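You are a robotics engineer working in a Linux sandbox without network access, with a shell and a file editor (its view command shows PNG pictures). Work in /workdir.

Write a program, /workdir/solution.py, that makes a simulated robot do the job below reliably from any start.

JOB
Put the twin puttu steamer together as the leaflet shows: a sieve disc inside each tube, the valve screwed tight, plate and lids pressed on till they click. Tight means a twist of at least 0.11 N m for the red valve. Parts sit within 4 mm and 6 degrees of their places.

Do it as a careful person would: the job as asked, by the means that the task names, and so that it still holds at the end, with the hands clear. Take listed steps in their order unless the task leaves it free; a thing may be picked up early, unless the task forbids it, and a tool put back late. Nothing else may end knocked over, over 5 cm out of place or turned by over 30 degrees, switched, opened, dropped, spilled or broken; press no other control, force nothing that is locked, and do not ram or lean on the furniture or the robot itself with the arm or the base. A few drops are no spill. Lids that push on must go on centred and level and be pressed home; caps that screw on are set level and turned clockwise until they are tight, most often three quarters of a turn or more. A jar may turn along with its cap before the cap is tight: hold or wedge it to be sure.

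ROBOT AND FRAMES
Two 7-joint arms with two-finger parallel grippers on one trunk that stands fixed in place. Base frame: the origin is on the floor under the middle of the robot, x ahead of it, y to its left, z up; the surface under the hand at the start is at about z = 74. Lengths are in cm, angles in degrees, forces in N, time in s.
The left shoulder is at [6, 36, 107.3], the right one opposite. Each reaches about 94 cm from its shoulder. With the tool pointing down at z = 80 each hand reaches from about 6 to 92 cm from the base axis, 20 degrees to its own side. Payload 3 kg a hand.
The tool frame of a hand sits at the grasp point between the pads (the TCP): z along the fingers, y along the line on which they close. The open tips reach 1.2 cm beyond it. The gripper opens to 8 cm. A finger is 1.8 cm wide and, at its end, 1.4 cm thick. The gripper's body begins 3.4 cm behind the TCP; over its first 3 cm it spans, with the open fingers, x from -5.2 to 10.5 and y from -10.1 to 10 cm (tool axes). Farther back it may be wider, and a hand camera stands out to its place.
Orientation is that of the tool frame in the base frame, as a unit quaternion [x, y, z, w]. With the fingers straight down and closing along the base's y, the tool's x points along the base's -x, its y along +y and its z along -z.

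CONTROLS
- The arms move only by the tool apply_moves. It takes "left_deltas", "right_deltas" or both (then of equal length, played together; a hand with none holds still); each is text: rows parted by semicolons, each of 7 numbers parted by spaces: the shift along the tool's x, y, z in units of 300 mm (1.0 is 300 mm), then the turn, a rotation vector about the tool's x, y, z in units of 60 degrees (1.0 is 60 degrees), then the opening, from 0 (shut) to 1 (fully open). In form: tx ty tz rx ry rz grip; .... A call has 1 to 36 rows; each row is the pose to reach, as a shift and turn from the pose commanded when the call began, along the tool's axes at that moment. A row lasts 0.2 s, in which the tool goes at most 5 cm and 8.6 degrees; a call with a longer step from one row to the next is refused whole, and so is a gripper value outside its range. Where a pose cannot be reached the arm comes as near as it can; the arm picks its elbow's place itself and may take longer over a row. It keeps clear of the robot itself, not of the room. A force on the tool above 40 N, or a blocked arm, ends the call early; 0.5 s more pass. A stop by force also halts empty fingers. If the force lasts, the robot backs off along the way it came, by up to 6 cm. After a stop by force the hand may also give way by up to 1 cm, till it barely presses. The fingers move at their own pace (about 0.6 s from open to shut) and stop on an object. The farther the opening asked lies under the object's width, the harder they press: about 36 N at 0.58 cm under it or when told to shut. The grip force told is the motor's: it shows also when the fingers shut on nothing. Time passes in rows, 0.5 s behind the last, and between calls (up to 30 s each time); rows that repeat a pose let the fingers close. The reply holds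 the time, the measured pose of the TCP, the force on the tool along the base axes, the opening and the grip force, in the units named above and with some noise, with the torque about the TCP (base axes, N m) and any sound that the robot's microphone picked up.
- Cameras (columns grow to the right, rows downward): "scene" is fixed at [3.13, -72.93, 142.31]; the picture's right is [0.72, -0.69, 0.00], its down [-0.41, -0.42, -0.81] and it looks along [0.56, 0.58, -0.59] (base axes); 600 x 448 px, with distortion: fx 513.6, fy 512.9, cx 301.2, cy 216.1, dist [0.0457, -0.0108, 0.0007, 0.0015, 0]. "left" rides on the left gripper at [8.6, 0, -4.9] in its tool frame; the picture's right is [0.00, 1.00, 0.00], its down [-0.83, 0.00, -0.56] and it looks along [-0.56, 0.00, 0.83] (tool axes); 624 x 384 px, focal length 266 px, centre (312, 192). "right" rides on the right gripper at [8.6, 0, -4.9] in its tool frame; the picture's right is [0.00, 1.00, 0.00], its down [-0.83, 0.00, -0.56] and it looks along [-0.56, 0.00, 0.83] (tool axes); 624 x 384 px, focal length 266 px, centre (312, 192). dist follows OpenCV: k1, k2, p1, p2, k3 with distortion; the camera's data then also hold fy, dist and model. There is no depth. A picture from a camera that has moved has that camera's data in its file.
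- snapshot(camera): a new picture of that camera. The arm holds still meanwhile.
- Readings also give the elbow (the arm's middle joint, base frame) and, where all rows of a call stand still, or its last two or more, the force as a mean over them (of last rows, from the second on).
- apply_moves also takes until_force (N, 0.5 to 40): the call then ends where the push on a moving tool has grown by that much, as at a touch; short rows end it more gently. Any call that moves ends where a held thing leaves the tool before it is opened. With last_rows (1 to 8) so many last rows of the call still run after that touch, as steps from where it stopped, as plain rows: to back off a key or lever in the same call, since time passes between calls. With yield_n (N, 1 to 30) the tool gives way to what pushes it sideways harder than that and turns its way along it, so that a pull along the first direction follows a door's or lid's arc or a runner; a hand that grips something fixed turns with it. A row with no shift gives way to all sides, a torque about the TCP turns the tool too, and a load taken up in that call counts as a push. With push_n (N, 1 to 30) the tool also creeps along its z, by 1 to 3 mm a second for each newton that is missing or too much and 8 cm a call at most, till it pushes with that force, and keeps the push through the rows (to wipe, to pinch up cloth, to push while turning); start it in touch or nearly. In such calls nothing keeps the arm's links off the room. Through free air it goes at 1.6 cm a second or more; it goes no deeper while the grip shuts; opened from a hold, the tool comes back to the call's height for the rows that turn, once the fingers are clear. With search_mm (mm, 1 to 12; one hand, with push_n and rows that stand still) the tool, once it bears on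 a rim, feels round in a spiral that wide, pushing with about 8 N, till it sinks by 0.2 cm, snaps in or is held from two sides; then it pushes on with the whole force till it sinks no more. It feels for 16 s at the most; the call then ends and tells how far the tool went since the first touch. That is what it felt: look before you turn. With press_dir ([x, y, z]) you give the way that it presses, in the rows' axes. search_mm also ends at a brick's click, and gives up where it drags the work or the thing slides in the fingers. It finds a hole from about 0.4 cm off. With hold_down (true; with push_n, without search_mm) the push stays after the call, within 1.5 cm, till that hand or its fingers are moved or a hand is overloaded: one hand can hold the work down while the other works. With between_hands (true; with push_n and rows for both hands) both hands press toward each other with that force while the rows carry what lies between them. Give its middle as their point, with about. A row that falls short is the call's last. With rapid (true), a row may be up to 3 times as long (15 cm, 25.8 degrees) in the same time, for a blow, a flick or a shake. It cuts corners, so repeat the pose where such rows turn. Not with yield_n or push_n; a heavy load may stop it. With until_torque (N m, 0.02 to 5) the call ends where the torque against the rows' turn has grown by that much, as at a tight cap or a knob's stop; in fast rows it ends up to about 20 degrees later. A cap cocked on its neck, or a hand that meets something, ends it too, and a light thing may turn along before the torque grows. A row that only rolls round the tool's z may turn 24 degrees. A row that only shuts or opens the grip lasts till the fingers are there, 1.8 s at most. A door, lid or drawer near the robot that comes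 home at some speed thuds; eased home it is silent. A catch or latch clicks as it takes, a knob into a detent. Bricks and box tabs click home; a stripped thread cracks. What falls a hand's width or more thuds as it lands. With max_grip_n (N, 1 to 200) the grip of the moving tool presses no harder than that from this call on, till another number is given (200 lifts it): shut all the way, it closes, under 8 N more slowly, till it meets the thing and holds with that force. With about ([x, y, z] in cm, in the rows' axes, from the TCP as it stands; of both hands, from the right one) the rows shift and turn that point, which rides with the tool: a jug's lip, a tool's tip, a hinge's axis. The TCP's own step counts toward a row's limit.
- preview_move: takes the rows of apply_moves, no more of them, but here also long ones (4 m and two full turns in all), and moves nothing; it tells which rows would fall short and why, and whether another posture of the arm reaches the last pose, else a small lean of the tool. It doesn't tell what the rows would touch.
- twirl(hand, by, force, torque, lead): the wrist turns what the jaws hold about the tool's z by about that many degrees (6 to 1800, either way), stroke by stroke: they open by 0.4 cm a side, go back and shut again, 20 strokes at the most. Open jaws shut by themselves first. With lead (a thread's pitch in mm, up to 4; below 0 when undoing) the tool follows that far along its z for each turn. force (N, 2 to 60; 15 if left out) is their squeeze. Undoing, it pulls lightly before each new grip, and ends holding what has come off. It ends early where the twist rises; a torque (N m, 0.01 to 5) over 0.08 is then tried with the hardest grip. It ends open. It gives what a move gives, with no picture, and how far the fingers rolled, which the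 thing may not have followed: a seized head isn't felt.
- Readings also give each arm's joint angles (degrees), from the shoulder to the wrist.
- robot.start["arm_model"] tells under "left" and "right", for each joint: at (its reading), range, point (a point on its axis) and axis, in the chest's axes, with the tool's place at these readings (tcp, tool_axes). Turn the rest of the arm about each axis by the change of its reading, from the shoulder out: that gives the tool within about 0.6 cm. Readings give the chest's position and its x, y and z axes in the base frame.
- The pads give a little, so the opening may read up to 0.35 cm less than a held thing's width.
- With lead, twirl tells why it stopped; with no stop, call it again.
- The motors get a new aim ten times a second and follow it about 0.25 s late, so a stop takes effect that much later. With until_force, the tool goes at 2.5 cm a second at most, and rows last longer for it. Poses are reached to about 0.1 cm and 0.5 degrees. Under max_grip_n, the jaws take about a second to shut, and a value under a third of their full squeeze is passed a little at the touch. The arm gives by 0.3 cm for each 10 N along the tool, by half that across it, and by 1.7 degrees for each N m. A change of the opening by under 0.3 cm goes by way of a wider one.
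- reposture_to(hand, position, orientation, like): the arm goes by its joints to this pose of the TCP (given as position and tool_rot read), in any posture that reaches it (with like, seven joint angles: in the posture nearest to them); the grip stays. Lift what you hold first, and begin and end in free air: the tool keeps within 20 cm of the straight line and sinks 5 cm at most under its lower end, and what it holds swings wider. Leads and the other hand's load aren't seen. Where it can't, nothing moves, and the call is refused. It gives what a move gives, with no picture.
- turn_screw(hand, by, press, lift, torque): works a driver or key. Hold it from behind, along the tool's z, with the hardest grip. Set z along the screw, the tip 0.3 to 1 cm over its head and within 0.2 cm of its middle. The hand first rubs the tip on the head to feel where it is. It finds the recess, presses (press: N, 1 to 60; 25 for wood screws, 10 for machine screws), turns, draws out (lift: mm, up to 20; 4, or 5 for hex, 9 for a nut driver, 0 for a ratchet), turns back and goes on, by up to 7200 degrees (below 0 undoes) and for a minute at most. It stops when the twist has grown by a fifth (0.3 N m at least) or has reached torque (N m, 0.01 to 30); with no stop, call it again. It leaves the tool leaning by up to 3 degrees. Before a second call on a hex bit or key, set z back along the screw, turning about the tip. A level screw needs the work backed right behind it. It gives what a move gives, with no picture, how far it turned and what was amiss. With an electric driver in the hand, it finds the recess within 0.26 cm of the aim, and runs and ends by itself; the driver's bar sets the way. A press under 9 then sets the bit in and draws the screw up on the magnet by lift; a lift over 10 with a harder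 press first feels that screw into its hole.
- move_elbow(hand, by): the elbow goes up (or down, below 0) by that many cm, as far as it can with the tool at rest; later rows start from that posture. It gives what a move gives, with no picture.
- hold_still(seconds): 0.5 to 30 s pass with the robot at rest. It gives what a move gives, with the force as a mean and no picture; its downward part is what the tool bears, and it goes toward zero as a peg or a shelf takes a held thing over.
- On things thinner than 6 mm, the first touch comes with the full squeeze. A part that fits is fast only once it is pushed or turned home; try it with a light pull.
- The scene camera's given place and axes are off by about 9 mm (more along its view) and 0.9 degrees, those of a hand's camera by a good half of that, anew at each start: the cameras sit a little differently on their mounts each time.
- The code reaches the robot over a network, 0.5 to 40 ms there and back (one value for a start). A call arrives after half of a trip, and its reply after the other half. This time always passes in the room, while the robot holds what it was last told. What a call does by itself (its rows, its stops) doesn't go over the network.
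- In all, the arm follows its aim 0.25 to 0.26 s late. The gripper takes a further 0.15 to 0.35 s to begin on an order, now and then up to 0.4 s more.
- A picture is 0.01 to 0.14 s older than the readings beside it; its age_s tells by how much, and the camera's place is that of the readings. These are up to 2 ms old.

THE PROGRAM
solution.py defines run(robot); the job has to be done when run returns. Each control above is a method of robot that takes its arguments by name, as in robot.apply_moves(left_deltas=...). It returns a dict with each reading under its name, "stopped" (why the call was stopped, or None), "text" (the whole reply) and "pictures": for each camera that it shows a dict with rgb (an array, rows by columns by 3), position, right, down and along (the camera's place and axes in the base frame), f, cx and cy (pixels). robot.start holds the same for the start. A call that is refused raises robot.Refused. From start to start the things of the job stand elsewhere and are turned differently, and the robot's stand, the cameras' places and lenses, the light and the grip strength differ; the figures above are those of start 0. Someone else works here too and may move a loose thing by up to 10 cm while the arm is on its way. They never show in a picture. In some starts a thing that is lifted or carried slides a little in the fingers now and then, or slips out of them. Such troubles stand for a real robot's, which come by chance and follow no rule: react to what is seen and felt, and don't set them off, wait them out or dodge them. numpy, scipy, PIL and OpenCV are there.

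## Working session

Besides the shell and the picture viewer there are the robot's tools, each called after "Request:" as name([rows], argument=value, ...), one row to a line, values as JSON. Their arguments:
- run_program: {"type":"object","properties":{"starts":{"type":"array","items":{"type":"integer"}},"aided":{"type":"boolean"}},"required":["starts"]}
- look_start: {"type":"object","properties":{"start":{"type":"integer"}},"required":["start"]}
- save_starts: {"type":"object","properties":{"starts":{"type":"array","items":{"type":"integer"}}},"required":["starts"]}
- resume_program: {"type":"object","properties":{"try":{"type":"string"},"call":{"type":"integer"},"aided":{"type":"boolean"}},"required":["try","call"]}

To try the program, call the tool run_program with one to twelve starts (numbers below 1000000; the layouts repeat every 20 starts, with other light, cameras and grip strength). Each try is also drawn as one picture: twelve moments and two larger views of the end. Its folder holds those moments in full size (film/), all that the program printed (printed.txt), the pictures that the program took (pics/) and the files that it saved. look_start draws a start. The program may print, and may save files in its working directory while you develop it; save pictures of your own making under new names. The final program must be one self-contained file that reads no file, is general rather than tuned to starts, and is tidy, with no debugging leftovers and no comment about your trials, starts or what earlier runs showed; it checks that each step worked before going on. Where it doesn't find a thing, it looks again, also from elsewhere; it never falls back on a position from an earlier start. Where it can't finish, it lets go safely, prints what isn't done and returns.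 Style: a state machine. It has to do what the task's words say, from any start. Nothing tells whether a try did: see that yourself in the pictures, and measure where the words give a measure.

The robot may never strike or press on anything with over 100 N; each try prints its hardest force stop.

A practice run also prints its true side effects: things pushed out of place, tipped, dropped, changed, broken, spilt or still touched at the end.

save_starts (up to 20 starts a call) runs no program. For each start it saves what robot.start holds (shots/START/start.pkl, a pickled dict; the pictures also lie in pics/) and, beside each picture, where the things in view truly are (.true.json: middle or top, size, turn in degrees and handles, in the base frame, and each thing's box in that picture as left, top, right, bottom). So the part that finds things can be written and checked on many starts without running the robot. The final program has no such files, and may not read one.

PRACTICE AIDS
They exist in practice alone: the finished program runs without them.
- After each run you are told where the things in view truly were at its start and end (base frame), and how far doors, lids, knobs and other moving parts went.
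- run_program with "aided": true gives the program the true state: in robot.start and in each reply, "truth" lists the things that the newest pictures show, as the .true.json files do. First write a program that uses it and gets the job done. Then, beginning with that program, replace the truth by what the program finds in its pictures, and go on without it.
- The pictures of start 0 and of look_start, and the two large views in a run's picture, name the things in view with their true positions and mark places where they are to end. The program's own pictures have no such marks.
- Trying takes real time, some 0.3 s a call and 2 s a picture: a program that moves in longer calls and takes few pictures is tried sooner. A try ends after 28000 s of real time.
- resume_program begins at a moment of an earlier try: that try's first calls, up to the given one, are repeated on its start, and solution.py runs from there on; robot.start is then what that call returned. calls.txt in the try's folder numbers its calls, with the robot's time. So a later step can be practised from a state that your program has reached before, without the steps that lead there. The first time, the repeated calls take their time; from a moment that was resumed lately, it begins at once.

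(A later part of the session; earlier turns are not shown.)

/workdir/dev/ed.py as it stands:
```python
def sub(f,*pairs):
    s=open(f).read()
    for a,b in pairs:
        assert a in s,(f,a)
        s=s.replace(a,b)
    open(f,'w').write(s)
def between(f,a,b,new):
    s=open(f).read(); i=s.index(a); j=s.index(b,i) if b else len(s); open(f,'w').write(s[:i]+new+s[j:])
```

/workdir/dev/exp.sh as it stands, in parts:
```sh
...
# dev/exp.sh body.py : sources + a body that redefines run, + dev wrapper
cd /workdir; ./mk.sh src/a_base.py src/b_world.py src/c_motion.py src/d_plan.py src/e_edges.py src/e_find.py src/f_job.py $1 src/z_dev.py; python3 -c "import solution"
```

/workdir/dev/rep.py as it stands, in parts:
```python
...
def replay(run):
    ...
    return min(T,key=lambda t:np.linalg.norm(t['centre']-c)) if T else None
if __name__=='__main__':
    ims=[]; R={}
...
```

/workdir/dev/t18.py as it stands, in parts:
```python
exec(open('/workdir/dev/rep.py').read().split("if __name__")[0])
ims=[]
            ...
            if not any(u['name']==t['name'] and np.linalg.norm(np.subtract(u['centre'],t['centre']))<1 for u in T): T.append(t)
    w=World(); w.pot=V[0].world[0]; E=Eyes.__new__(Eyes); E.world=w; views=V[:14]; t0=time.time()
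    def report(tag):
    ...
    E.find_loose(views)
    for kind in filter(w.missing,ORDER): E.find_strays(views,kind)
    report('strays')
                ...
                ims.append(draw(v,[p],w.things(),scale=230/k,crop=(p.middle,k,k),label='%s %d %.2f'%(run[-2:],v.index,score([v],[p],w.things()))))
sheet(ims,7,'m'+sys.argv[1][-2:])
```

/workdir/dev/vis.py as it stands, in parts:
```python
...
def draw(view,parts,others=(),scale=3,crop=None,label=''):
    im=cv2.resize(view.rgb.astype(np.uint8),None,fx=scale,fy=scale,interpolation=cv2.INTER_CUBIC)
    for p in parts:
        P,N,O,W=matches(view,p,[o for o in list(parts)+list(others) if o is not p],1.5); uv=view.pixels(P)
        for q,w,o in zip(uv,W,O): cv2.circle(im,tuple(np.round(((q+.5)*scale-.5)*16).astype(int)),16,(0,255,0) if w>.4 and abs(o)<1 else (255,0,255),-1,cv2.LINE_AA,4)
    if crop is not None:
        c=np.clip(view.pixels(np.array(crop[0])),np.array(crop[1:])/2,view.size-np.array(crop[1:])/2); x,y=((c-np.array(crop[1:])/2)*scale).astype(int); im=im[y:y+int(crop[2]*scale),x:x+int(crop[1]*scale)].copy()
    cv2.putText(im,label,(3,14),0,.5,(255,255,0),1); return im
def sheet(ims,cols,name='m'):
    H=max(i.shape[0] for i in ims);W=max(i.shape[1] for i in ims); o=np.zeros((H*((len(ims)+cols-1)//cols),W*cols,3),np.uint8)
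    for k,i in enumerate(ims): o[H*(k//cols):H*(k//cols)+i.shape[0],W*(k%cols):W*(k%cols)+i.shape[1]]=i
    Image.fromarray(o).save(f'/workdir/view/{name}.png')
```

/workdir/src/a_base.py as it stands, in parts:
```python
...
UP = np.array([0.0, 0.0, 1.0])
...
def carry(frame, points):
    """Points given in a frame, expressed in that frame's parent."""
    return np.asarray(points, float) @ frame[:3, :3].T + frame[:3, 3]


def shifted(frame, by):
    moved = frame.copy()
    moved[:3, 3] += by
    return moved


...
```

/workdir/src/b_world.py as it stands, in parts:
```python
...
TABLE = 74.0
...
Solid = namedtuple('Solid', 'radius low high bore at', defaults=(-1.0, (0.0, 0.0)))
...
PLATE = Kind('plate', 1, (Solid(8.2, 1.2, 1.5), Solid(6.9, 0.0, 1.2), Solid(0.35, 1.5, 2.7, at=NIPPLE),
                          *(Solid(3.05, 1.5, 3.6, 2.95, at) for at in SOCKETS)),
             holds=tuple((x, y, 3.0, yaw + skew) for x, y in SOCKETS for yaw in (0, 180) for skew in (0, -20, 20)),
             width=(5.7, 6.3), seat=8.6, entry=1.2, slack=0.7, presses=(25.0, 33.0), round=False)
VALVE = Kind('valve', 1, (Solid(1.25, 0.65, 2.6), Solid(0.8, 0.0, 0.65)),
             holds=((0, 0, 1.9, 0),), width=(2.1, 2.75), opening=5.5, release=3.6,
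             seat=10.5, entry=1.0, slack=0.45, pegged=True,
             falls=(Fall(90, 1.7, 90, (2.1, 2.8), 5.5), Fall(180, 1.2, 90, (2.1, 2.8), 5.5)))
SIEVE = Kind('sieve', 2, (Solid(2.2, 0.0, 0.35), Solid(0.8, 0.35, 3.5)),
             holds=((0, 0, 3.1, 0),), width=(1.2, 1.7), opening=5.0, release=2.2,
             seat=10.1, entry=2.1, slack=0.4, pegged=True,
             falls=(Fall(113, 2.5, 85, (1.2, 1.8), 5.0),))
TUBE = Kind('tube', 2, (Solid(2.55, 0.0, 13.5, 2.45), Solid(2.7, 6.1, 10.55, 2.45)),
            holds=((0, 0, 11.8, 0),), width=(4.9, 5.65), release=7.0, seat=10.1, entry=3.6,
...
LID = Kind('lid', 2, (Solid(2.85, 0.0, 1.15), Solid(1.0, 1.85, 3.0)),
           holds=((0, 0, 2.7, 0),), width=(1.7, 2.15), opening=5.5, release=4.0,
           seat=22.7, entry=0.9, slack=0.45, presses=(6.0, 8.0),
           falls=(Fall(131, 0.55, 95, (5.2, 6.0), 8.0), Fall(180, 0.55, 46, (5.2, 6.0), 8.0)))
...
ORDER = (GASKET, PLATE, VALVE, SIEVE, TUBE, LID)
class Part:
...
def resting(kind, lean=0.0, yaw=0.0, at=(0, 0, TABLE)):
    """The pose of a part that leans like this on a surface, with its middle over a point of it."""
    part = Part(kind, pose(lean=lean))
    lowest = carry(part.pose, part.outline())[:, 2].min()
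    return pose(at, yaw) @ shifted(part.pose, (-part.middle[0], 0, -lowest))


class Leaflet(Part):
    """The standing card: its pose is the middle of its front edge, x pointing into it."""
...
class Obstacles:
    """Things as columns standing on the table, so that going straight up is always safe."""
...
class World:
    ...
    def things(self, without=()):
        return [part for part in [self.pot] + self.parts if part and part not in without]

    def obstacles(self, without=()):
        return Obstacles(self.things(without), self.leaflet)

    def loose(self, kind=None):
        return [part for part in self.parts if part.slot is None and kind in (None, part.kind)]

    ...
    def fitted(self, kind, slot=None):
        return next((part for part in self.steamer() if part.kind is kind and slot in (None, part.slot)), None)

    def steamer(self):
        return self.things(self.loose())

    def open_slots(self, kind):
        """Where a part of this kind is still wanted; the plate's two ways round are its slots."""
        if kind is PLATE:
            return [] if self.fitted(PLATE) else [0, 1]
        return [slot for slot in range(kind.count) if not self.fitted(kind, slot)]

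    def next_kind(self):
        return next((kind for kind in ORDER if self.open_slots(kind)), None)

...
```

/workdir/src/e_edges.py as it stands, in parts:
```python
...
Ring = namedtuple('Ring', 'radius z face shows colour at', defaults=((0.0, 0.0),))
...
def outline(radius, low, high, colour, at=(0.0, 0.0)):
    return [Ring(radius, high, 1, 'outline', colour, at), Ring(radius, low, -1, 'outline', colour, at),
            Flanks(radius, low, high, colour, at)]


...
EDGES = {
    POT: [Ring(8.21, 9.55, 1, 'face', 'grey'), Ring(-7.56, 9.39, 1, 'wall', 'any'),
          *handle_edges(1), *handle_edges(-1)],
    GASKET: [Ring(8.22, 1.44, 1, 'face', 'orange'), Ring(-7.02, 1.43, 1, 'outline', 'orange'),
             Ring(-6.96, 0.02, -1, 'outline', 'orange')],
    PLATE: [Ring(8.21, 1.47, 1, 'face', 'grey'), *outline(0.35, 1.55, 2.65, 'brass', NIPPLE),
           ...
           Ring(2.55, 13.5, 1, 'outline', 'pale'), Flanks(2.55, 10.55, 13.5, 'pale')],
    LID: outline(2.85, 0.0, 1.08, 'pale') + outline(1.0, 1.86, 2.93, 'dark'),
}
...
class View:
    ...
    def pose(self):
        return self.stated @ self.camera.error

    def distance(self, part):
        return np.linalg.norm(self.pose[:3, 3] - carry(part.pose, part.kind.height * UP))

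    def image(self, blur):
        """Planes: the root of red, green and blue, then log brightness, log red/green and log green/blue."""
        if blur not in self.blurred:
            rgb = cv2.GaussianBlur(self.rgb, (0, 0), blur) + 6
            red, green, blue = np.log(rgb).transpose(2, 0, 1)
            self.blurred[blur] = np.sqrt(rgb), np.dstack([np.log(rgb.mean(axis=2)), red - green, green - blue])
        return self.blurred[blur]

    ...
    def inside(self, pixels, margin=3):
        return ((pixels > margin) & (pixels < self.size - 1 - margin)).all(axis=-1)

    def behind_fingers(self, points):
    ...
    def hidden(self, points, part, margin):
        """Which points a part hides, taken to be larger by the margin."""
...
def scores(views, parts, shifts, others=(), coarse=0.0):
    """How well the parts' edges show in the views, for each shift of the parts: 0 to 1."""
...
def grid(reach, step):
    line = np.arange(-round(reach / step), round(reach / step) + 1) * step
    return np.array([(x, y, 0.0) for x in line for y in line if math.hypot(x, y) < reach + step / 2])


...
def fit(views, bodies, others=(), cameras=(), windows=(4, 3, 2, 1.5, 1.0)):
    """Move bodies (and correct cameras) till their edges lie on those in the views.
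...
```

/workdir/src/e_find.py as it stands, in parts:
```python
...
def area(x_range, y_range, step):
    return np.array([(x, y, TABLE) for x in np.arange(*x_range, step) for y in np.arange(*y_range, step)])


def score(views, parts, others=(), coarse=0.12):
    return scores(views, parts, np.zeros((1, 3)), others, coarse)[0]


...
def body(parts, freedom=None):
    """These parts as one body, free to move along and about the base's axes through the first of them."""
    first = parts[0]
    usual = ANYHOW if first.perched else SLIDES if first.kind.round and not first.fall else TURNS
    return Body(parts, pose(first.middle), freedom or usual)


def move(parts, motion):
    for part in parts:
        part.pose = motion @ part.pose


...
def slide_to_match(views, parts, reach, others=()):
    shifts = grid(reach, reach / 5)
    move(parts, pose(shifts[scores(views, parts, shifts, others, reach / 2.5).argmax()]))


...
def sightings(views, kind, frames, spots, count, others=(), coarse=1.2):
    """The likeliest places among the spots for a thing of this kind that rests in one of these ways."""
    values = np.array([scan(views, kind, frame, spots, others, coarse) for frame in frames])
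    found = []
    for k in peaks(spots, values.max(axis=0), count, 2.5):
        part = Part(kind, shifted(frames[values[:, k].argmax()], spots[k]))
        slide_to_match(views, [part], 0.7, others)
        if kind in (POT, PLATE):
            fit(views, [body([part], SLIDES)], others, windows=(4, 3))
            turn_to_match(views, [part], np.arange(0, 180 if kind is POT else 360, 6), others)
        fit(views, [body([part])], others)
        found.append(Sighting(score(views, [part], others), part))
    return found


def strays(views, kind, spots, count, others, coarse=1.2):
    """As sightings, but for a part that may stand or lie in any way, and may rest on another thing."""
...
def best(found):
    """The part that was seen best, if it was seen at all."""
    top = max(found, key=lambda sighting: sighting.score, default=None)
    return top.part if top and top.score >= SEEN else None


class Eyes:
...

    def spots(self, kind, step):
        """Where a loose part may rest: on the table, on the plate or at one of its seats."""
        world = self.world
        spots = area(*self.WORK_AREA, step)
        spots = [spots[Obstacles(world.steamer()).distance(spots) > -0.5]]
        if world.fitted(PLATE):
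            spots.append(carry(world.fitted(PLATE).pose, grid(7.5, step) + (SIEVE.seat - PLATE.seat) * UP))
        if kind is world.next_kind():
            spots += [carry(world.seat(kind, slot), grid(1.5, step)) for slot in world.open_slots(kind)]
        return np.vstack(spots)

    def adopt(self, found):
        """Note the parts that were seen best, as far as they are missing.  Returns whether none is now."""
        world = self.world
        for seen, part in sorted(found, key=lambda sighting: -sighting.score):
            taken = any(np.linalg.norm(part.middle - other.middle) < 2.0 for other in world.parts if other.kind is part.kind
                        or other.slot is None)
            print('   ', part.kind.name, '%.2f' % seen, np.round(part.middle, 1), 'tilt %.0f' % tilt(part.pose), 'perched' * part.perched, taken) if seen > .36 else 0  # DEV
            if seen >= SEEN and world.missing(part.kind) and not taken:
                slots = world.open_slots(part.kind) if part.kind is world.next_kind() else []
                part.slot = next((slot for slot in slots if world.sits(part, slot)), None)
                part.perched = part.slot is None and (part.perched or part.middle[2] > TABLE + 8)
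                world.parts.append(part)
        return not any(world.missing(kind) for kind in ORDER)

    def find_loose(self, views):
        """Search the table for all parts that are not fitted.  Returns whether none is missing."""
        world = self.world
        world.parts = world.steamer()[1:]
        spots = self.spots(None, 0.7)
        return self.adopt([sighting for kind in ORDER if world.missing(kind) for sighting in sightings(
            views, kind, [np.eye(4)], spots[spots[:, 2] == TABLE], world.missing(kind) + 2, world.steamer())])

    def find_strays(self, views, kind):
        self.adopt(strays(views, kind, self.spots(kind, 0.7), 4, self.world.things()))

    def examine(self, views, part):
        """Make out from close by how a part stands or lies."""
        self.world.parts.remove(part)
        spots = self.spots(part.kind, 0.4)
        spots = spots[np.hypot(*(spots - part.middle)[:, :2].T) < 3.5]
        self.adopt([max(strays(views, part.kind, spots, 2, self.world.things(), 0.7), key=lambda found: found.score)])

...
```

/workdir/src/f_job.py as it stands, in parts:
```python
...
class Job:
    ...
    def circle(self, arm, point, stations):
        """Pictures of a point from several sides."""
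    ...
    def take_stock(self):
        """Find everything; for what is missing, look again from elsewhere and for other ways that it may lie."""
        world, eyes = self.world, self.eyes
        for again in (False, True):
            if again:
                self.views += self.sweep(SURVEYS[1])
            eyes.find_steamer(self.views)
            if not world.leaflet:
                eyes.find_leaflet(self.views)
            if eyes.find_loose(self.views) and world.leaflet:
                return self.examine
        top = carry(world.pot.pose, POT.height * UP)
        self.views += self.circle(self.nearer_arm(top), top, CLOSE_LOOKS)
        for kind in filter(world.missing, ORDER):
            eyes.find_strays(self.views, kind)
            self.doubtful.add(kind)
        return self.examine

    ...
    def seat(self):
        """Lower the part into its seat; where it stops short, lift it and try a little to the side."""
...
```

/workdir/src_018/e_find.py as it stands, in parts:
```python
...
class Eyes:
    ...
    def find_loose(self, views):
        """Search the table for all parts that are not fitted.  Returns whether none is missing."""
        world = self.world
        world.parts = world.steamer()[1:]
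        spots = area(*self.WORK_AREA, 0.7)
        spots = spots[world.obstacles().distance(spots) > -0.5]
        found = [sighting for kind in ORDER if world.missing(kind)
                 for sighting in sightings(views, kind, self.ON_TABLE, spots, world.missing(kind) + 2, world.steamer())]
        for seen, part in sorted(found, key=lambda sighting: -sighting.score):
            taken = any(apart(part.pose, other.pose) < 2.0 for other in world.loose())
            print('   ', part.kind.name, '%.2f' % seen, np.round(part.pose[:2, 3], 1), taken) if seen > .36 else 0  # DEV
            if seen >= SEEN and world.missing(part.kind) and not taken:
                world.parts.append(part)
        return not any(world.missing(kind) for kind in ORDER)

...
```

```bash
sleep 60; cat /tmp/a.txt /tmp/b.txt | grep -v "True$"; top -bn1 | head -12
```

```text
    lid 0.92 [ 47.  -36.   75.5] tilt 0  False
    gasket 0.82 [ 69.8 -27.9  74.7] tilt 0  False
    valve 0.77 [39.8 10.1 75.3] tilt 0  False
    sieve 0.75 [54.2 33.2 75.7] tilt 0  False
    sieve 0.75 [64.4 37.2 75.8] tilt 0  False
    plate 0.72 [61.5 20.7 75.8] tilt 0  False
    sieve 0.39 [ 58.6 -47.6  75.7] tilt 0  False
    tube 0.76 [ 58.2 -41.1  76.7] tilt 90  False
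    tube 0.75 [ 45.6 -25.7  76.7] tilt 90  False
    tube 0.53 [ 58.9 -44.2  76.7] tilt 90  False
    tube 0.45 [ 58.9 -44.2  76.7] tilt 90 perched False
    lid 0.54 [ 59.7 -46.   75.9] tilt 131  False
    lid 0.47 [ 57.4 -38.9  76. ] tilt 169 perched False
    lid 0.43 [ 41.6 -26.5  75.5] tilt 180  False
    lid 0.40 [ 42.1 -26.7  75.9] tilt 172 perched False
    lid 0.40 [ 41.4 -25.7  75.1] tilt 129 perched False
024_start60 strays 259s
   puttu tube [45.6, -25.6, 76.8] 90 -> (array([-0.03, -0.07, -0.1 ]), 90, np.False_)
   puttu tube [58.2, -41.1, 76.8] 90 -> (array([ 0.01, -0.  , -0.1 ]), 90, np.False_)
   tube lid [56.9, -16.5, 75.8] 131 -> (array([ -9.92, -19.49,  -0.3 ]), 0, np.False_)
    lid 0.90 [ 47.  -36.   75.5] tilt 0  False
    valve 0.71 [39.8 10.1 75.3] tilt 0  False
    sieve 0.74 [54.1 33.2 75.8] tilt 0  False
    sieve 0.75 [64.3 37.3 75.8] tilt 0  False
    tube 0.73 [ 58.2 -41.2  76.7] tilt 90  False
    tube 0.65 [ 45.7 -25.7  76.7] tilt 90  False
    lid 0.38 [ 59.2 -44.7  75.5] tilt 180  False
024_start60 examined 271s
   puttu tube [45.6, -25.6, 76.8] 90 -> (array([ 0.05, -0.1 , -0.1 ]), 90, np.False_)
   puttu tube [58.2, -41.1, 76.8] 90 -> (array([-0.03, -0.06, -0.1 ]), 90, np.False_)
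   tube lid [56.9, -16.5, 75.8] 131 -> (array([ -9.92, -19.46,  -0.3 ]), 0, np.False_)
    lid 0.94 [ 68.  -57.4  75.5] tilt 0  False
    gasket 0.82 [ 80.  -28.7  74.7] tilt 0  False
    plate 0.76 [62.1 14.9 75.8] tilt 0  False
    valve 0.67 [62.9 28.3 75.3] tilt 0  False
    sieve 0.46 [ 68.4 -36.8  75.2] tilt 137 perched False
    sieve 0.36 [ 45.2 -44.3  75.5] tilt 113  False
    tube 0.77 [ 46.8 -42.7  76.7] tilt 90  False
    tube 0.75 [ 55.1 -29.   76.7] tilt 90  False
    tube 0.52 [ 57.5 -27.   76.7] tilt 90  False
    tube 0.51 [ 49.9 -43.6  76.7] tilt 90  False
    tube 0.44 [ 57.5 -27.   76.7] tilt 90 perched False
    tube 0.43 [ 49.9 -43.6  76.7] tilt 90 perched False
    lid 0.74 [ 66.2 -35.8  76.3] tilt 173 perched False
    lid 0.53 [ 58.1 -26.4  75.9] tilt 131  False
    lid 0.43 [ 51.5 -31.8  75.9] tilt 131  False
    lid 0.43 [ 42.5 -41.7  75.5] tilt 180  False
    lid 0.42 [ 43.  -41.6  75.9] tilt 131  False
    lid 0.39 [ 52.7 -31.3  75.5] tilt 180  False
024_start68 strays 339s
   sieve disc [64.8, 88.5, 1.4] 112 -> (array([   3.63, -125.33,   73.78]), 137, True)
   sieve disc [65.4, 42.6, 75.4] 113 -> (array([  3.03, -79.43,  -0.22]), 137, True)
   puttu tube [55.0, -29.0, 76.8] 90 -> (array([ 0.09, -0.05, -0.1 ]), 90, np.False_)
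   red valve [62.7, 28.4, 75.2] 90 -> (array([ 0.17, -0.1 ,  0.1 ]), 0, np.False_)
   tube lid [66.3, -35.9, 75.5] 180 -> (array([-0.14,  0.12,  0.82]), 173, True)
   puttu tube [46.8, -42.8, 76.8] 90 -> (array([ 0.02,  0.05, -0.1 ]), 90, np.False_)
    lid 0.90 [ 67.9 -57.3  75.5] tilt 0  False
    valve 0.56 [63.  28.4 75.3] tilt 90  False
    sieve 0.52 [ 68.2 -36.1  75.5] tilt 113  False
    tube 0.63 [ 46.9 -42.8  76.7] tilt 90  False
    tube 0.61 [ 55.1 -29.   76.7] tilt 90  False
    lid 0.85 [ 66.  -35.9  76.4] tilt 170 perched False
024_start68 examined 345s
   sieve disc [64.8, 88.5, 1.4] 112 -> (array([   3.38, -124.62,   74.08]), 113, np.False_)
   sieve disc [65.4, 42.6, 75.4] 113 -> (array([  2.78, -78.72,   0.08]), 113, np.False_)
   puttu tube [55.0, -29.0, 76.8] 90 -> (array([ 0.07,  0.01, -0.1 ]), 90, np.False_)
   red valve [62.7, 28.4, 75.2] 90 -> (array([0.26, 0.02, 0.05]), 90, np.False_)
   tube lid [66.3, -35.9, 75.5] 180 -> (array([-0.26, -0.03,  0.9 ]), 170, True)
   puttu tube [46.8, -42.8, 76.8] 90 -> (array([ 0.05,  0.03, -0.1 ]), 90, np.False_)
    lid 0.90 [ 64.6 -29.   75.5] tilt 0  False
    gasket 0.83 [ 79.1 -35.5  74.7] tilt 0  False
    plate 0.78 [64.5 19.4 75.8] tilt 0  False
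    sieve 0.77 [50.6 -5.  75.8] tilt 0  False
    lid 0.68 [ 68.6 -33.3  75.5] tilt 0  False
    valve 0.68 [70.8 26.6 75.3] tilt 0  False
    sieve 0.65 [ 71.  -33.7  74.4] tilt 122 perched False
    sieve 0.44 [ 66.9 -31.   75.5] tilt 113  False
    sieve 0.44 [ 70.7 -31.5  75.5] tilt 113  False
    tube 0.78 [51.2 39.2 76.7] tilt 90  False
    tube 0.74 [ 45.6 -10.2  76.7] tilt 90  False
    tube 0.55 [53.5 41.4 76.7] tilt 90  False
    tube 0.48 [ 48.6 -11.1  76.7] tilt 90  False
    tube 0.48 [53.5 41.4 76.7] tilt 90 perched False
    tube 0.41 [ 48.6 -11.1  76.7] tilt 89 perched False
024_start72 strays 264s
   puttu tube [51.2, 39.2, 76.8] 90 -> (array([ 0.05, -0.03, -0.1 ]), 90, np.False_)
   sieve disc [62.8, 7.1, 75.4] 112 -> (array([-12.18, -12.11,   0.35]), 0, np.False_)
   puttu tube [45.6, -10.3, 76.8] 90 -> (array([-0.02,  0.05, -0.1 ]), 90, np.False_)
   red valve [70.9, 27.1, 75.2] 90 -> (array([-0.15, -0.48,  0.1 ]), 0, np.False_)
   tube lid [68.3, -33.2, 76.3] 16 -> (array([ 0.29, -0.06, -0.8 ]), 0, np.False_)
    lid 0.90 [ 64.5 -29.1  75.5] tilt 0  False
    sieve 0.78 [50.6 -5.  75.8] tilt 0  False
    lid 0.81 [ 68.4 -33.3  76.1] tilt 16 perched False
    valve 0.58 [70.4 27.  75.3] tilt 0  False
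    sieve 0.40 [ 70.3 -34.   75.5] tilt 113  False
    tube 0.61 [51.3 39.2 76.7] tilt 90  False
    tube 0.54 [ 45.6 -10.3  76.7] tilt 90  False
024_start72 examined 276s
   puttu tube [51.2, 39.2, 76.8] 90 -> (array([ 0.1 ,  0.03, -0.1 ]), 90, np.False_)
   sieve disc [62.8, 7.1, 75.4] 112 -> (array([-12.2 , -12.12,   0.35]), 0, np.False_)
   puttu tube [45.6, -10.3, 76.8] 90 -> (array([-0.01,  0.01, -0.1 ]), 90, np.False_)
   red valve [70.9, 27.1, 75.2] 90 -> (array([-0.54, -0.15,  0.1 ]), 0, np.False_)
   tube lid [68.3, -33.2, 76.3] 16 -> (array([ 0.11, -0.06, -0.18]), 16, True)
    lid 0.91 [ 67.3 -56.8  75.5] tilt 0  False
    valve 0.77 [68.8 28.7 75.3] tilt 0  False
    gasket 0.75 [ 70.3 -22.7  74.7] tilt 0  False
    plate 0.72 [45.1 34.4 75.8] tilt 0  False
    lid 0.66 [ 62.8 -16.5  75.5] tilt 0  False
    sieve 0.76 [ 69.2 -12.6  75.5] tilt 113  False
    sieve 0.49 [ 64.1 -18.7  74.4] tilt 123 perched False
    tube 0.74 [47.2 -2.7 76.7] tilt 90  False
    tube 0.74 [59.  30.8 76.7] tilt 90  False
    tube 0.49 [60.6 28.1 76.7] tilt 90  False
    tube 0.48 [49.9 -4.3 76.7] tilt 90  False
    tube 0.42 [60.6 28.1 76.6] tilt 89 perched False
    tube 0.41 [49.9 -4.3 76.7] tilt 89 perched False
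024_start74 strays 265s
   sieve disc [60.4, 35.2, 75.8] 0 -> (array([  8.79, -47.8 ,  -0.32]), 113, np.False_)
   puttu tube [59.0, 30.8, 76.8] 90 -> (array([ 0.  ,  0.03, -0.1 ]), 90, np.False_)
   sieve disc [69.3, -12.6, 75.4] 113 -> (array([-0.11, -0.  ,  0.08]), 113, np.False_)
   puttu tube [47.2, -2.8, 76.8] 90 -> (array([-0.02,  0.09, -0.1 ]), 90, np.False_)
   tube lid [62.6, -16.3, 76.4] 19 -> (array([ 0.24, -0.24, -0.9 ]), 0, np.False_)
    lid 0.89 [ 67.4 -56.8  75.5] tilt 0  False
    valve 0.72 [68.8 28.7 75.3] tilt 0  False
    lid 0.83 [ 62.6 -16.4  76.5] tilt 19 perched False
    sieve 0.80 [ 69.2 -12.6  75.5] tilt 113  False
    sieve 0.53 [ 65.3 -16.5  74.6] tilt 122 perched False
    tube 0.70 [47.2 -2.7 76.7] tilt 90  False
    tube 0.65 [59.  30.9 76.7] tilt 90  False
024_start74 examined 272s
   sieve disc [60.4, 35.2, 75.8] 0 -> (array([  8.78, -47.82,  -0.32]), 113, np.False_)
   puttu tube [59.0, 30.8, 76.8] 90 -> (array([ 0.03,  0.08, -0.1 ]), 90, np.False_)
   sieve disc [69.3, -12.6, 75.4] 113 -> (array([-0.12, -0.02,  0.08]), 113, np.False_)
   puttu tube [47.2, -2.8, 76.8] 90 -> (array([-0.04,  0.12, -0.1 ]), 90, np.False_)
   tube lid [62.6, -16.3, 76.4] 19 -> (array([ 0.03, -0.06,  0.07]), 19, True)
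top - 06:21:57 up 12:48,  0 users,  load average: 0.86, 1.50, 1.15
Tasks: 72 total, 1 running, 70 sleep, 0 d-sleep, 0 stopped, 1 zombie
%Cpu(s):  0.0 us,  0.0 sy,  0.0 ni,100.0 id,  0.0 wa,  0.0 hi,  0.0 si,  0.0 st 
MiB Mem :   3987.2 total,   3551.3 free,    339.4 used,    321.2 buff/cache     
MiB Swap:      0.0 total,      0.0 free,      0.0 used.   3647.8 avail Mem 

  PID USER      PR  NI    VIRT    RES    SHR S  %CPU  %MEM     TIME+ COMMAND
    1 root      10 -10   62440  11704   9096 S   0.0   0.3   1:07.30 process_a+
    2 root      20   0       0      0      0 S   0.0   0.0   0:00.05 kthreadd
    3 root      20   0       0      0      0 S   0.0   0.0   0:00.00 pool_work+
    4 root       0 -20       0      0      0 I   0.0   0.0   0:00.00 kworker/R+
    5 root       0 -20       0      0      0 I   0.0   0.0   0:00.00 kworker/R+
```

```bash
cd /workdir; python3 - <<'E'
import sys; sys.path.insert(0,'dev')
from ed import *
sub('src/e_edges.py',("    LID: outline(2.85, 0.0, 1.08, 'pale') + outline(1.0, 1.86, 2.93, 'dark'),","    LID: [Ring(2.98, 0.0, -1, 'face', 'pale'), Ring(2.83, 1.08, 1, 'outline', 'pale'), *EDGES[LID][1:]],"))
between('src/e_find.py','    def spots(self, kind','    def adopt(self','''    def table_spots(self, step):
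        spots = area(*self.WORK_AREA, step)
        return spots[Obstacles(self.world.steamer()).distance(spots) > -0.5]

    def steamer_spots(self, kind, step):
        """Where a loose part may rest on the plate or at one of its seats."""
        world, spots = self.world, [np.zeros((0, 3))]
        if world.fitted(PLATE):
            spots.append(carry(world.fitted(PLATE).pose, grid(7.5, step) + (SIEVE.seat - PLATE.seat) * UP))
        if kind is world.next_kind():
            spots += [carry(world.seat(kind, slot), grid(1.5, step)) for slot in world.open_slots(kind)]
        return np.vstack(spots)

    def unexplained(self, views, spots):
        """Those spots on the table at which the pictures show neither its colour nor a known thing."""
        points, votes = spots + 1.2 * UP, np.zeros(len(spots))
        for view in views:
            pixels = view.pixels(points)
            shown = view.inside(pixels) & ~view.behind_fingers(points)
            for thing in self.world.things():
                shown &= ~view.hidden(points, thing, 0.4)
            if shown.any():
                columns, rows = pixels[shown].round().astype(int).T
                redness = view.image(1.2)[1][rows, columns, 1]
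                votes[shown] += np.where(np.abs(redness - np.median(redness)) > 0.12, 1, -2)
        return spots[votes > 0]

''')
sub('src/e_find.py',('''        spots = self.spots(None, 0.7)
''','''        spots = self.table_spots(0.7)
'''),("spots[spots[:, 2] == TABLE], world.missing","spots, world.missing"),
('''        self.adopt(strays(views, kind, self.spots(kind, 0.7), 4, self.world.things()))
''','''        spots = np.vstack([self.unexplained(views, self.table_spots(0.7)), self.steamer_spots(kind, 0.7)])
        if len(spots):
            self.adopt(strays(views, kind, spots, 4, self.world.things()))
'''),
("spots = self.spots(part.kind, 0.4)","spots = np.vstack([self.table_spots(0.4), self.steamer_spots(part.kind, 0.4)])"))
sub('src/f_job.py',("for kind in filter(world.missing, ORDER):","for kind in filter(world.missing, sorted(ORDER, key=lambda kind: -kind.radius * kind.height)):"))
sub('dev/t18.py',("for kind in filter(w.missing,ORDER): E.find_strays(views,kind)","""def omap():
        sp=E.unexplained(views,E.table_spots(.7)); im=np.zeros((230,400,3),np.uint8)
        for x,y,_ in sp: cv2.circle(im,(int((64-y)*3),int((96-x)*3)),1,(255,255,255),-1)
        ims.append(im)
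    omap()
    for kind in filter(w.missing,sorted(ORDER,key=lambda k:-k.radius*k.height)): E.find_strays(views,kind)
    omap()"""),("sheet(ims,7,","sheet(ims,5,"))
E
(python3 dev/t18.py 024_start60 024_start68 > /tmp/a.txt 2>&1 & python3 dev/t18.py 024_start72 024_start74 > /tmp/b.txt 2>&1; wait); cat /tmp/a.txt /tmp/b.txt | grep -v "True$" | grep -v "tilt 0  False\|tube.*\]"
```

```text
    lid 0.67 [ 56.9 -16.5  75.9] tilt 131  False
    lid 0.41 [ 57.  -36.5  75.5] tilt 180  False
    lid 0.39 [ 57.2 -37.   74.9] tilt 170 perched False
    lid 0.39 [ 80.2 -25.2  75.5] tilt 180  False
    lid 0.36 [ 51.3 -24.4  75.9] tilt 131  False
024_start60 strays 90s
    lid 0.79 [ 56.8 -16.6  75.9] tilt 131  False
024_start60 examined 99s
    lid 0.85 [ 66.4 -36.   75.5] tilt 180  False
    lid 0.46 [ 66.2 -35.7  77.8] tilt 6 perched False
    lid 0.43 [ 90.  -25.7  75.5] tilt 180  False
    lid 0.38 [89.6 11.2 75.5] tilt 153 perched False
    lid 0.37 [88.6 11.1 75.5] tilt 180  False
    lid 0.36 [ 89.4 -25.7  74.3] tilt 163 perched False
    sieve 0.53 [ 51.3 -32.4  75.5] tilt 113  False
024_start68 strays 118s
   sieve disc [64.8, 88.5, 1.4] 112 -> (array([ -13.54, -120.93,   74.08]), 113, np.False_)
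   sieve disc [65.4, 42.6, 75.4] 113 -> (array([-14.14, -75.03,   0.08]), 113, np.False_)
   red valve [62.7, 28.4, 75.2] 90 -> (array([ 0.17, -0.1 ,  0.1 ]), 0, np.False_)
    valve 0.56 [63.  28.4 75.3] tilt 90  False
    lid 0.89 [ 66.4 -35.9  75.5] tilt 180  False
024_start68 examined 126s
   sieve disc [64.8, 88.5, 1.4] 112 -> None
   sieve disc [65.4, 42.6, 75.4] 113 -> None
   red valve [62.7, 28.4, 75.2] 90 -> (array([0.26, 0.02, 0.05]), 90, np.False_)
    sieve 0.65 [63.   7.  75.5] tilt 113  False
    sieve 0.47 [ 50.2 -11.7  76.5] tilt 11 perched False
024_start72 strays 87s
   sieve disc [62.8, 7.1, 75.4] 112 -> (array([ 0.15, -0.12,  0.08]), 113, np.False_)
   red valve [70.9, 27.1, 75.2] 90 -> (array([-0.15, -0.48,  0.1 ]), 0, np.False_)
    lid 0.82 [ 68.4 -33.3  76.1] tilt 15 perched False
    sieve 0.72 [62.9  7.  75.5] tilt 113  False
024_start72 examined 95s
   sieve disc [62.8, 7.1, 75.4] 112 -> (array([ 0.1 , -0.15,  0.08]), 113, np.False_)
   red valve [70.9, 27.1, 75.2] 90 -> (array([-0.54, -0.15,  0.1 ]), 0, np.False_)
    sieve 0.76 [ 69.2 -12.6  75.5] tilt 113  False
    sieve 0.45 [52.  -4.8 75.5] tilt 113  False
    sieve 0.40 [57.9 36.  75.8] tilt 110 perched False
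024_start74 strays 90s
   sieve disc [69.3, -12.6, 75.4] 113 -> (array([-0.11, -0.  ,  0.08]), 113, np.False_)
    lid 0.83 [ 62.6 -16.4  76.5] tilt 19 perched False
    sieve 0.80 [ 69.2 -12.6  75.5] tilt 113  False
024_start74 examined 100s
   sieve disc [69.3, -12.6, 75.4] 113 -> (array([-0.12, -0.02,  0.08]), 113, np.False_)
```

View /workdir/view/m60.png

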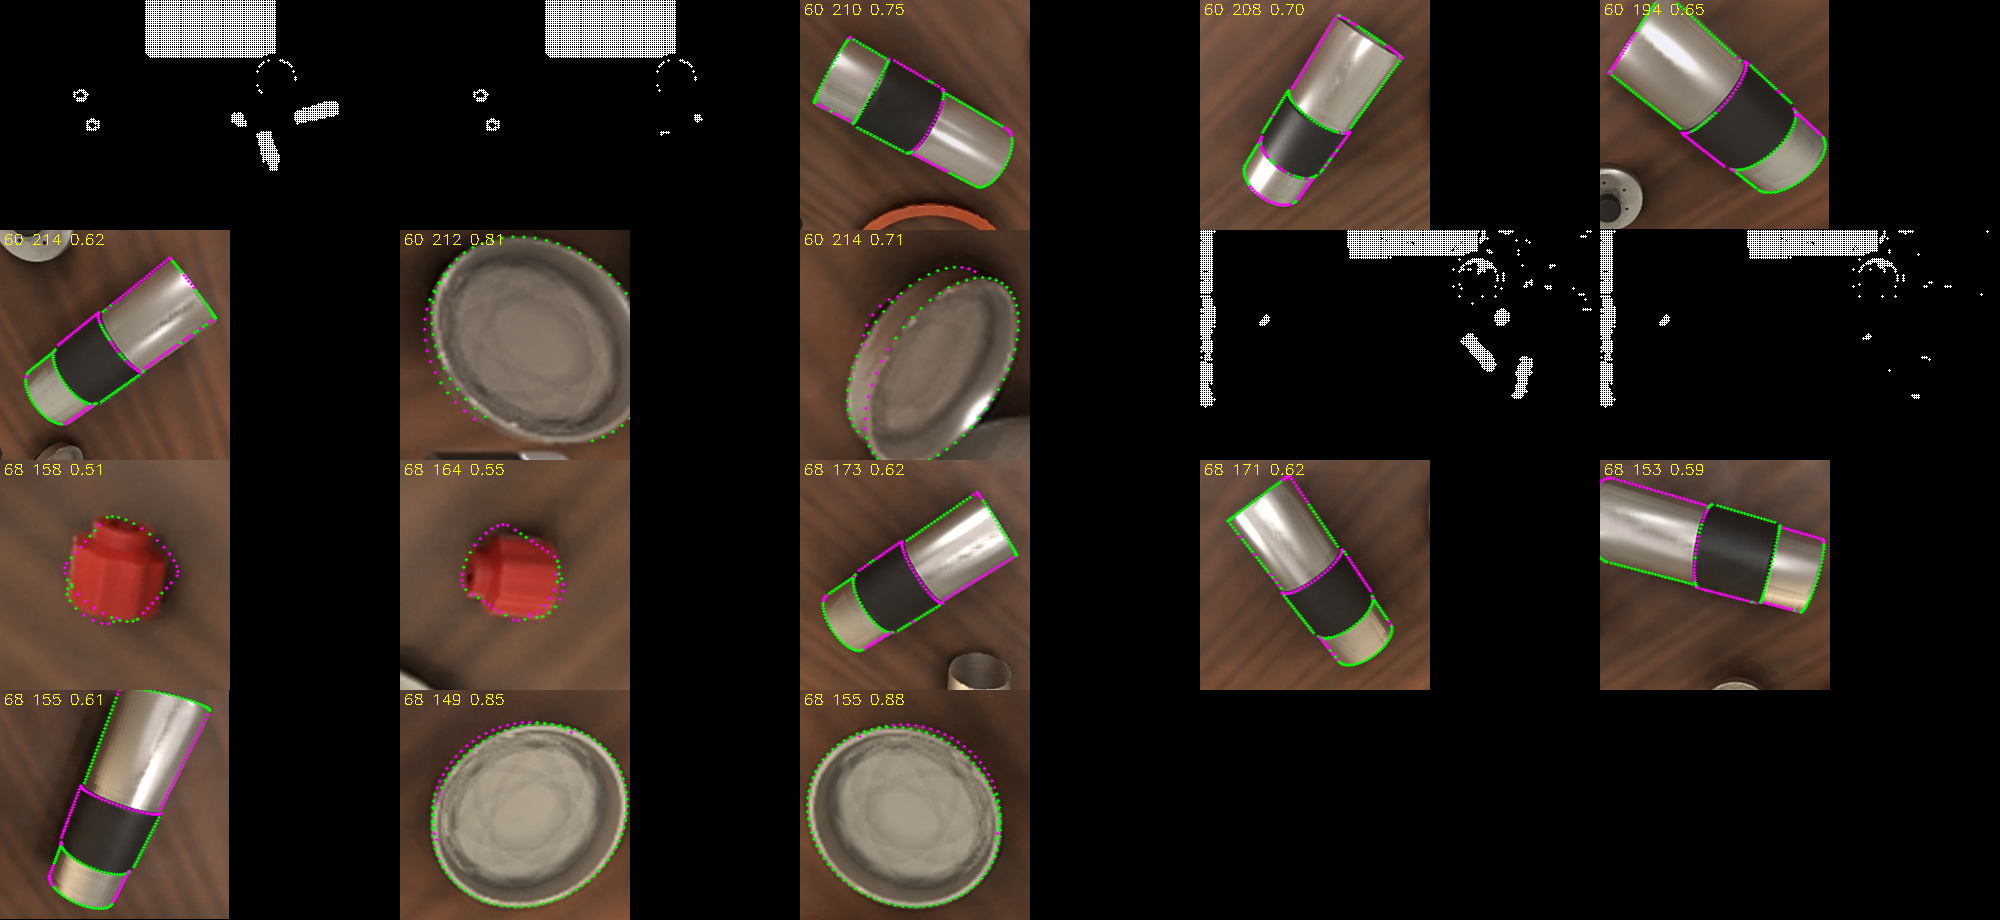

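```bash
cd /workdir; python3 - <<'E'
import sys; sys.path.insert(0,'dev')
from ed import *
sub('src/b_world.py',("Solid(2.7, 6.1, 10.55, 2.45)","Solid(2.75, 6.1, 10.55, 2.45)"))
sub('src/e_find.py',("return spots[Obstacles(self.world.steamer()).distance(spots) > -0.5]","return spots[self.world.obstacles(self.world.loose()).distance(spots) > -0.01]"),
('''            for thing in self.world.things():
                shown &= ~view.hidden(points, thing, 0.4)
''','''            rays = points - view.pose[:3, 3]
            for thing in self.world.things():
                shown &= ~view.hidden(points - 1.2 * rays / rays[:, 2:], thing, 0.4)
'''),
('''        part = Part(kind, shifted(frames[values[:, k].argmax()], spots[k]))
        slide_to_match(views, [part], 0.7, others)
''','''        ways = [Part(kind, shifted(frame, spots[k])) for frame in frames]
        seen = [slide_to_match(views, [way], 0.7, others) for way in ways]
        part = ways[np.argmax(seen)]
'''),
('''    shifts = grid(reach, reach / 5)
    move(parts, pose(shifts[scores(views, parts, shifts, others, reach / 2.5).argmax()]))
''','''    """Shift the parts together to where they show best.  Returns how well that is."""
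    shifts = grid(reach, reach / 5)
    seen = scores(views, parts, shifts, others, reach / 2.5)
    move(parts, pose(shifts[seen.argmax()]))
    return seen.max()
'''),("strays(views, kind, spots, 4, self","strays(views, kind, spots, 5, self"))
sub('dev/t18.py',("w.pot=V[0].world[0];","w.pot=V[0].world[0]; w.leaflet=Leaflet(V[0].s['e']['leaflet']);"))
E
(python3 dev/t18.py 024_start60 024_start68 > /tmp/a.txt 2>&1 & python3 dev/t18.py 024_start72 024_start74 > /tmp/b.txt 2>&1; wait); cat /tmp/a.txt /tmp/b.txt | grep -v "True$" | grep -v "tilt 0  False\|tube.*\]"
```

```text
    lid 0.67 [ 56.9 -16.5  75.9] tilt 131  False
024_start60 strays 102s
    lid 0.79 [ 56.8 -16.6  75.9] tilt 131  False
024_start60 examined 120s
    lid 0.85 [ 66.4 -36.   75.5] tilt 180  False
    lid 0.46 [ 66.2 -35.7  77.8] tilt 6 perched False
    lid 0.43 [ 86.7 -22.2  75.9] tilt 131  False
    lid 0.38 [89.6 11.3 75.4] tilt 152 perched False
    lid 0.38 [ 88.6 -24.6  73.8] tilt 132 perched False
    lid 0.37 [88.3 11.  75.5] tilt 180  False
    lid 0.36 [ 90.  -25.8  74.4] tilt 170 perched False
    sieve 0.65 [65.5 42.5 75.5] tilt 113  False
    sieve 0.45 [ 87.7 -24.   75.5] tilt 113  False
    sieve 0.40 [88.1 -4.3 75.5] tilt 113  False
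    sieve 0.40 [ 88.5 -17.4  75.5] tilt 113  False
024_start68 strays 157s
   sieve disc [64.8, 88.5, 1.4] 112 -> (array([  0.73, -45.99,  74.08]), 113, np.False_)
   sieve disc [65.4, 42.6, 75.4] 113 -> (array([ 0.13, -0.09,  0.08]), 113, np.False_)
   red valve [62.7, 28.4, 75.2] 90 -> (array([ 0.17, -0.1 ,  0.1 ]), 0, np.False_)
    valve 0.56 [63.  28.4 75.3] tilt 90  False
    lid 0.89 [ 66.4 -35.9  75.5] tilt 180  False
    sieve 0.67 [65.4 42.5 75.5] tilt 113  False
    sieve 0.47 [ 87.7 -23.7  75.5] tilt 113  False
024_start68 examined 166s
   sieve disc [64.8, 88.5, 1.4] 112 -> (array([  0.64, -46.01,  74.08]), 113, np.False_)
   sieve disc [65.4, 42.6, 75.4] 113 -> (array([ 0.04, -0.11,  0.08]), 113, np.False_)
   red valve [62.7, 28.4, 75.2] 90 -> (array([0.26, 0.02, 0.05]), 90, np.False_)
    sieve 0.65 [63.   7.  75.5] tilt 113  False
    sieve 0.44 [ 86.7 -29.3  75.5] tilt 113  False
    sieve 0.36 [ 86.6 -29.6  75.6] tilt 118 perched False
024_start72 strays 101s
   sieve disc [62.8, 7.1, 75.4] 112 -> (array([ 0.15, -0.12,  0.08]), 113, np.False_)
   red valve [70.9, 27.1, 75.2] 90 -> (array([-0.15, -0.48,  0.1 ]), 0, np.False_)
    lid 0.82 [ 68.4 -33.3  76.1] tilt 15 perched False
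    valve 0.64 [71.  27.  75.2] tilt 90  False
    sieve 0.72 [62.9  7.  75.5] tilt 113  False
024_start72 examined 118s
   sieve disc [62.8, 7.1, 75.4] 112 -> (array([ 0.1 , -0.15,  0.08]), 113, np.False_)
   red valve [70.9, 27.1, 75.2] 90 -> (array([ 0.11, -0.08,  0.05]), 90, np.False_)
    sieve 0.76 [ 69.2 -12.6  75.5] tilt 113  False
    sieve 0.39 [ 78.9 -18.3  75.5] tilt 113  False
024_start74 strays 124s
   sieve disc [69.3, -12.6, 75.4] 113 -> (array([-0.11, -0.  ,  0.08]), 113, np.False_)
    lid 0.83 [ 62.6 -16.4  76.5] tilt 19 perched False
    sieve 0.80 [ 69.2 -12.6  75.5] tilt 113  False
024_start74 examined 135s
   sieve disc [69.3, -12.6, 75.4] 113 -> (array([-0.12, -0.02,  0.08]), 113, np.False_)
```

View /workdir/view/m72.png

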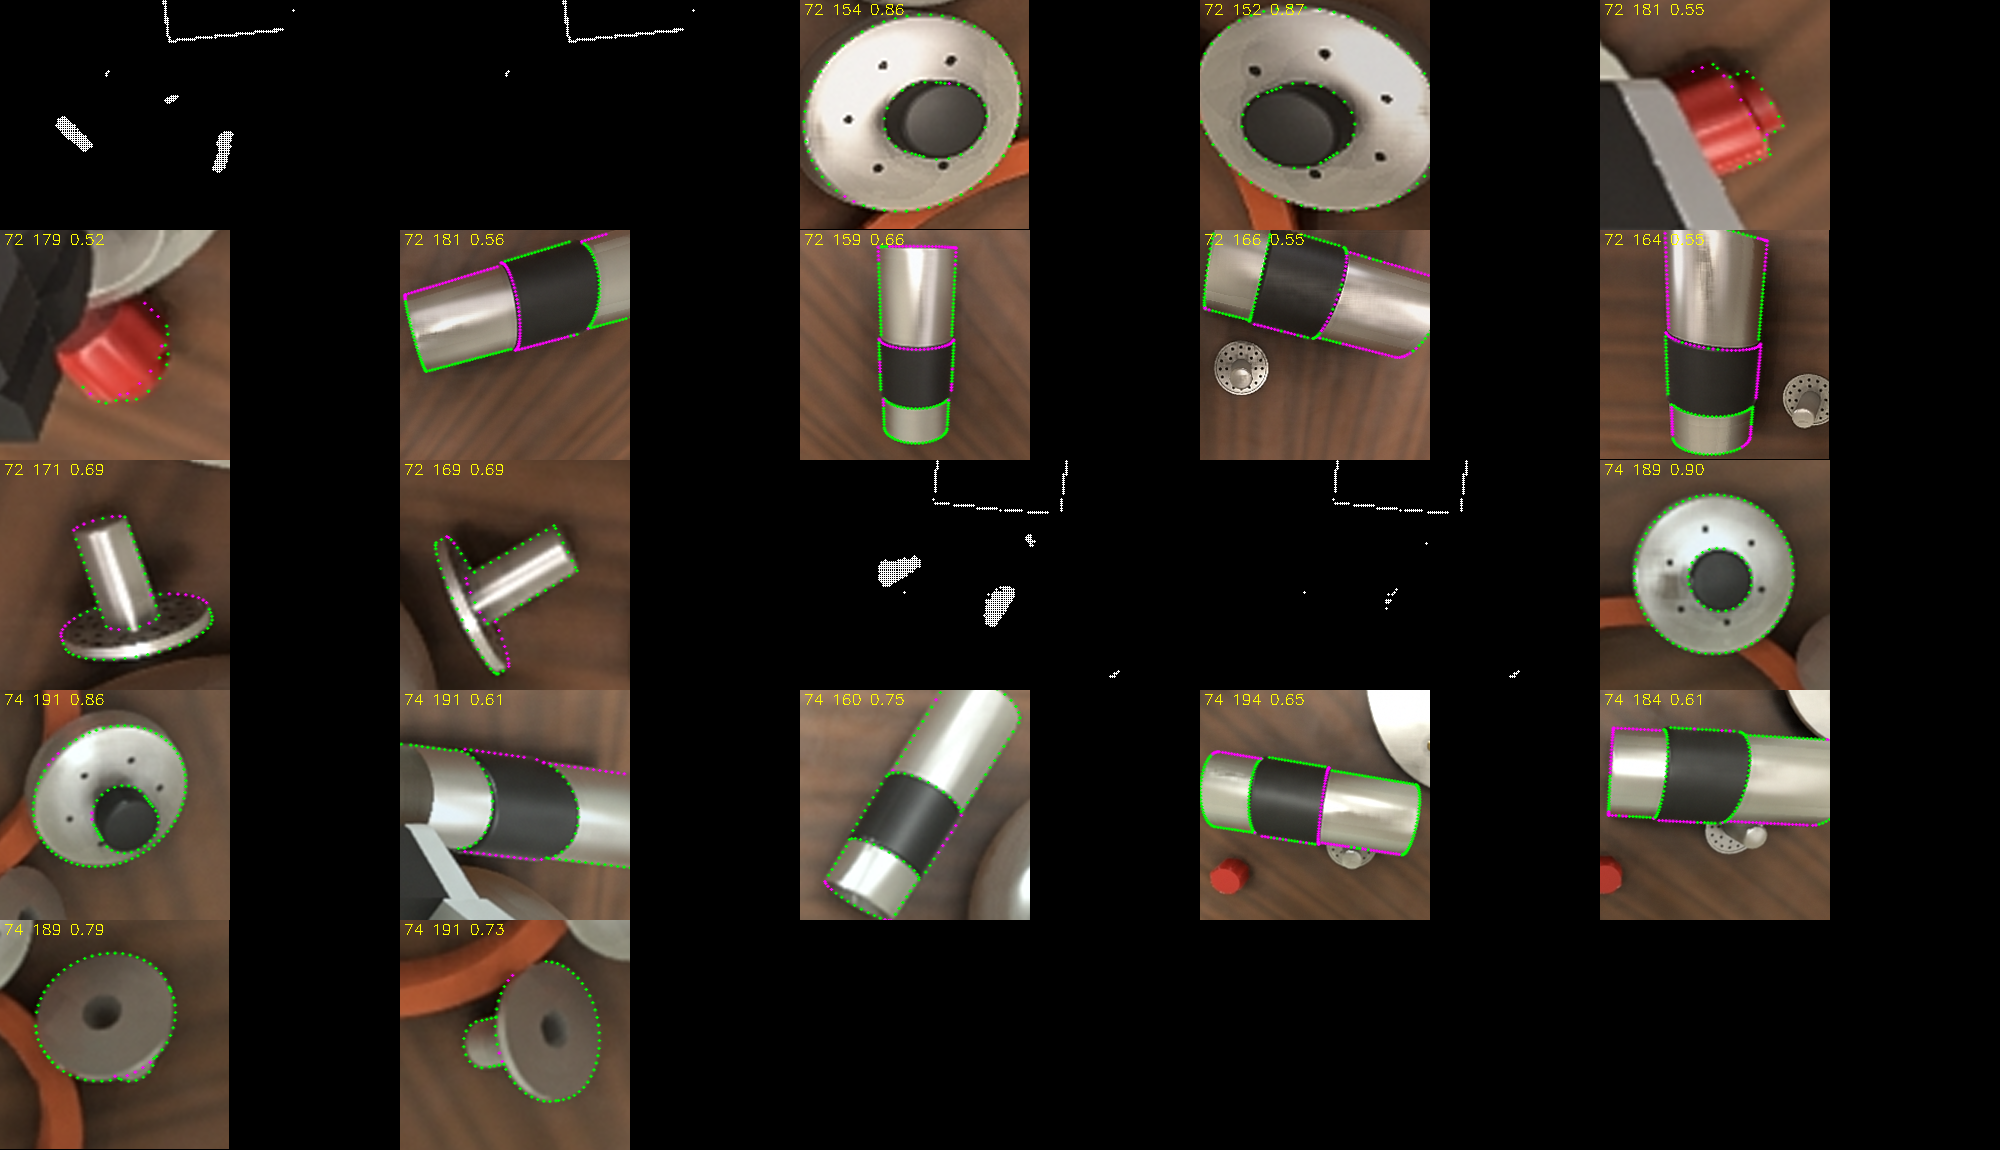

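```bash
cd /workdir; cat > dev/t19.py <<'E'
exec(open('/workdir/dev/rep.py').read().split("if __name__")[0])
V=replay('024_start68'); S=[v for v in V if v.index in (158,164)]; ims=[]; R=[]
for yaw in range(0,360,15):
    p=Part(VALVE,resting(VALVE,90,yaw,(62.7,28.4,74))); a=slide_to_match(S,[p],.7); b=slide_to_match(S,[p],.3); fit(S,[body([p])]); s=score(S,[p]); R.append((s,p)); print(yaw,'%.2f %.2f %.2f'%(a,b,s),np.round(p.middle,2),np.round(np.degrees(np.arctan2(p.pose[1,2],p.pose[0,2]))))
R.sort(key=lambda r:-r[0])
for s,p in R[:6]:
    for v in S: ims.append(draw(v,[p],scale=6,crop=(p.middle,60,60),label='%.2f'%s))
sheet(ims,4)
E
python3 dev/t19.py
```

```text
0 0.59 0.49 0.53 [62.6  28.31 75.25] 8.0
15 0.64 0.59 0.64 [62.67 28.28 75.25] 26.0
30 0.66 0.62 0.64 [62.67 28.28 75.25] 26.0
45 0.57 0.48 0.63 [62.66 28.32 75.25] 28.0
60 0.51 0.40 0.40 [62.79 28.33 75.25] 62.0
75 0.55 0.43 0.44 [62.61 28.3  75.25] 75.0
90 0.54 0.43 0.43 [62.69 28.2  75.25] 86.0
105 0.54 0.46 0.49 [63.1  28.19 75.25] 113.0
120 0.59 0.48 0.47 [63.14 28.23 75.25] 118.0
135 0.60 0.50 0.48 [63.15 28.25 75.25] 127.0
150 0.63 0.51 0.51 [62.95 28.45 75.25] 155.0
165 0.66 0.54 0.54 [62.93 28.47 75.25] 166.0
180 0.68 0.57 0.56 [62.96 28.42 75.25] 176.0
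195 0.65 0.54 0.53 [63.21 28.5  75.25] -161.0
210 0.62 0.53 0.54 [63.24 28.56 75.25] -154.0
225 0.58 0.47 0.46 [62.9  28.41 75.25] -131.0
240 0.51 0.41 0.42 [62.84 28.51 75.25] -122.0
255 0.50 0.40 0.39 [63.03 28.43 75.25] -101.0
270 0.52 0.42 0.42 [62.9  28.53 75.25] -89.0
285 0.55 0.43 0.41 [62.81 28.63 75.25] -80.0
300 0.54 0.42 0.41 [62.8  28.79 75.25] -59.0
315 0.53 0.42 0.42 [62.68 28.79 75.25] -49.0
330 0.53 0.41 0.43 [62.6  28.34 75.25] -27.0
345 0.57 0.46 0.44 [62.63 28.23 75.25] -11.0
```

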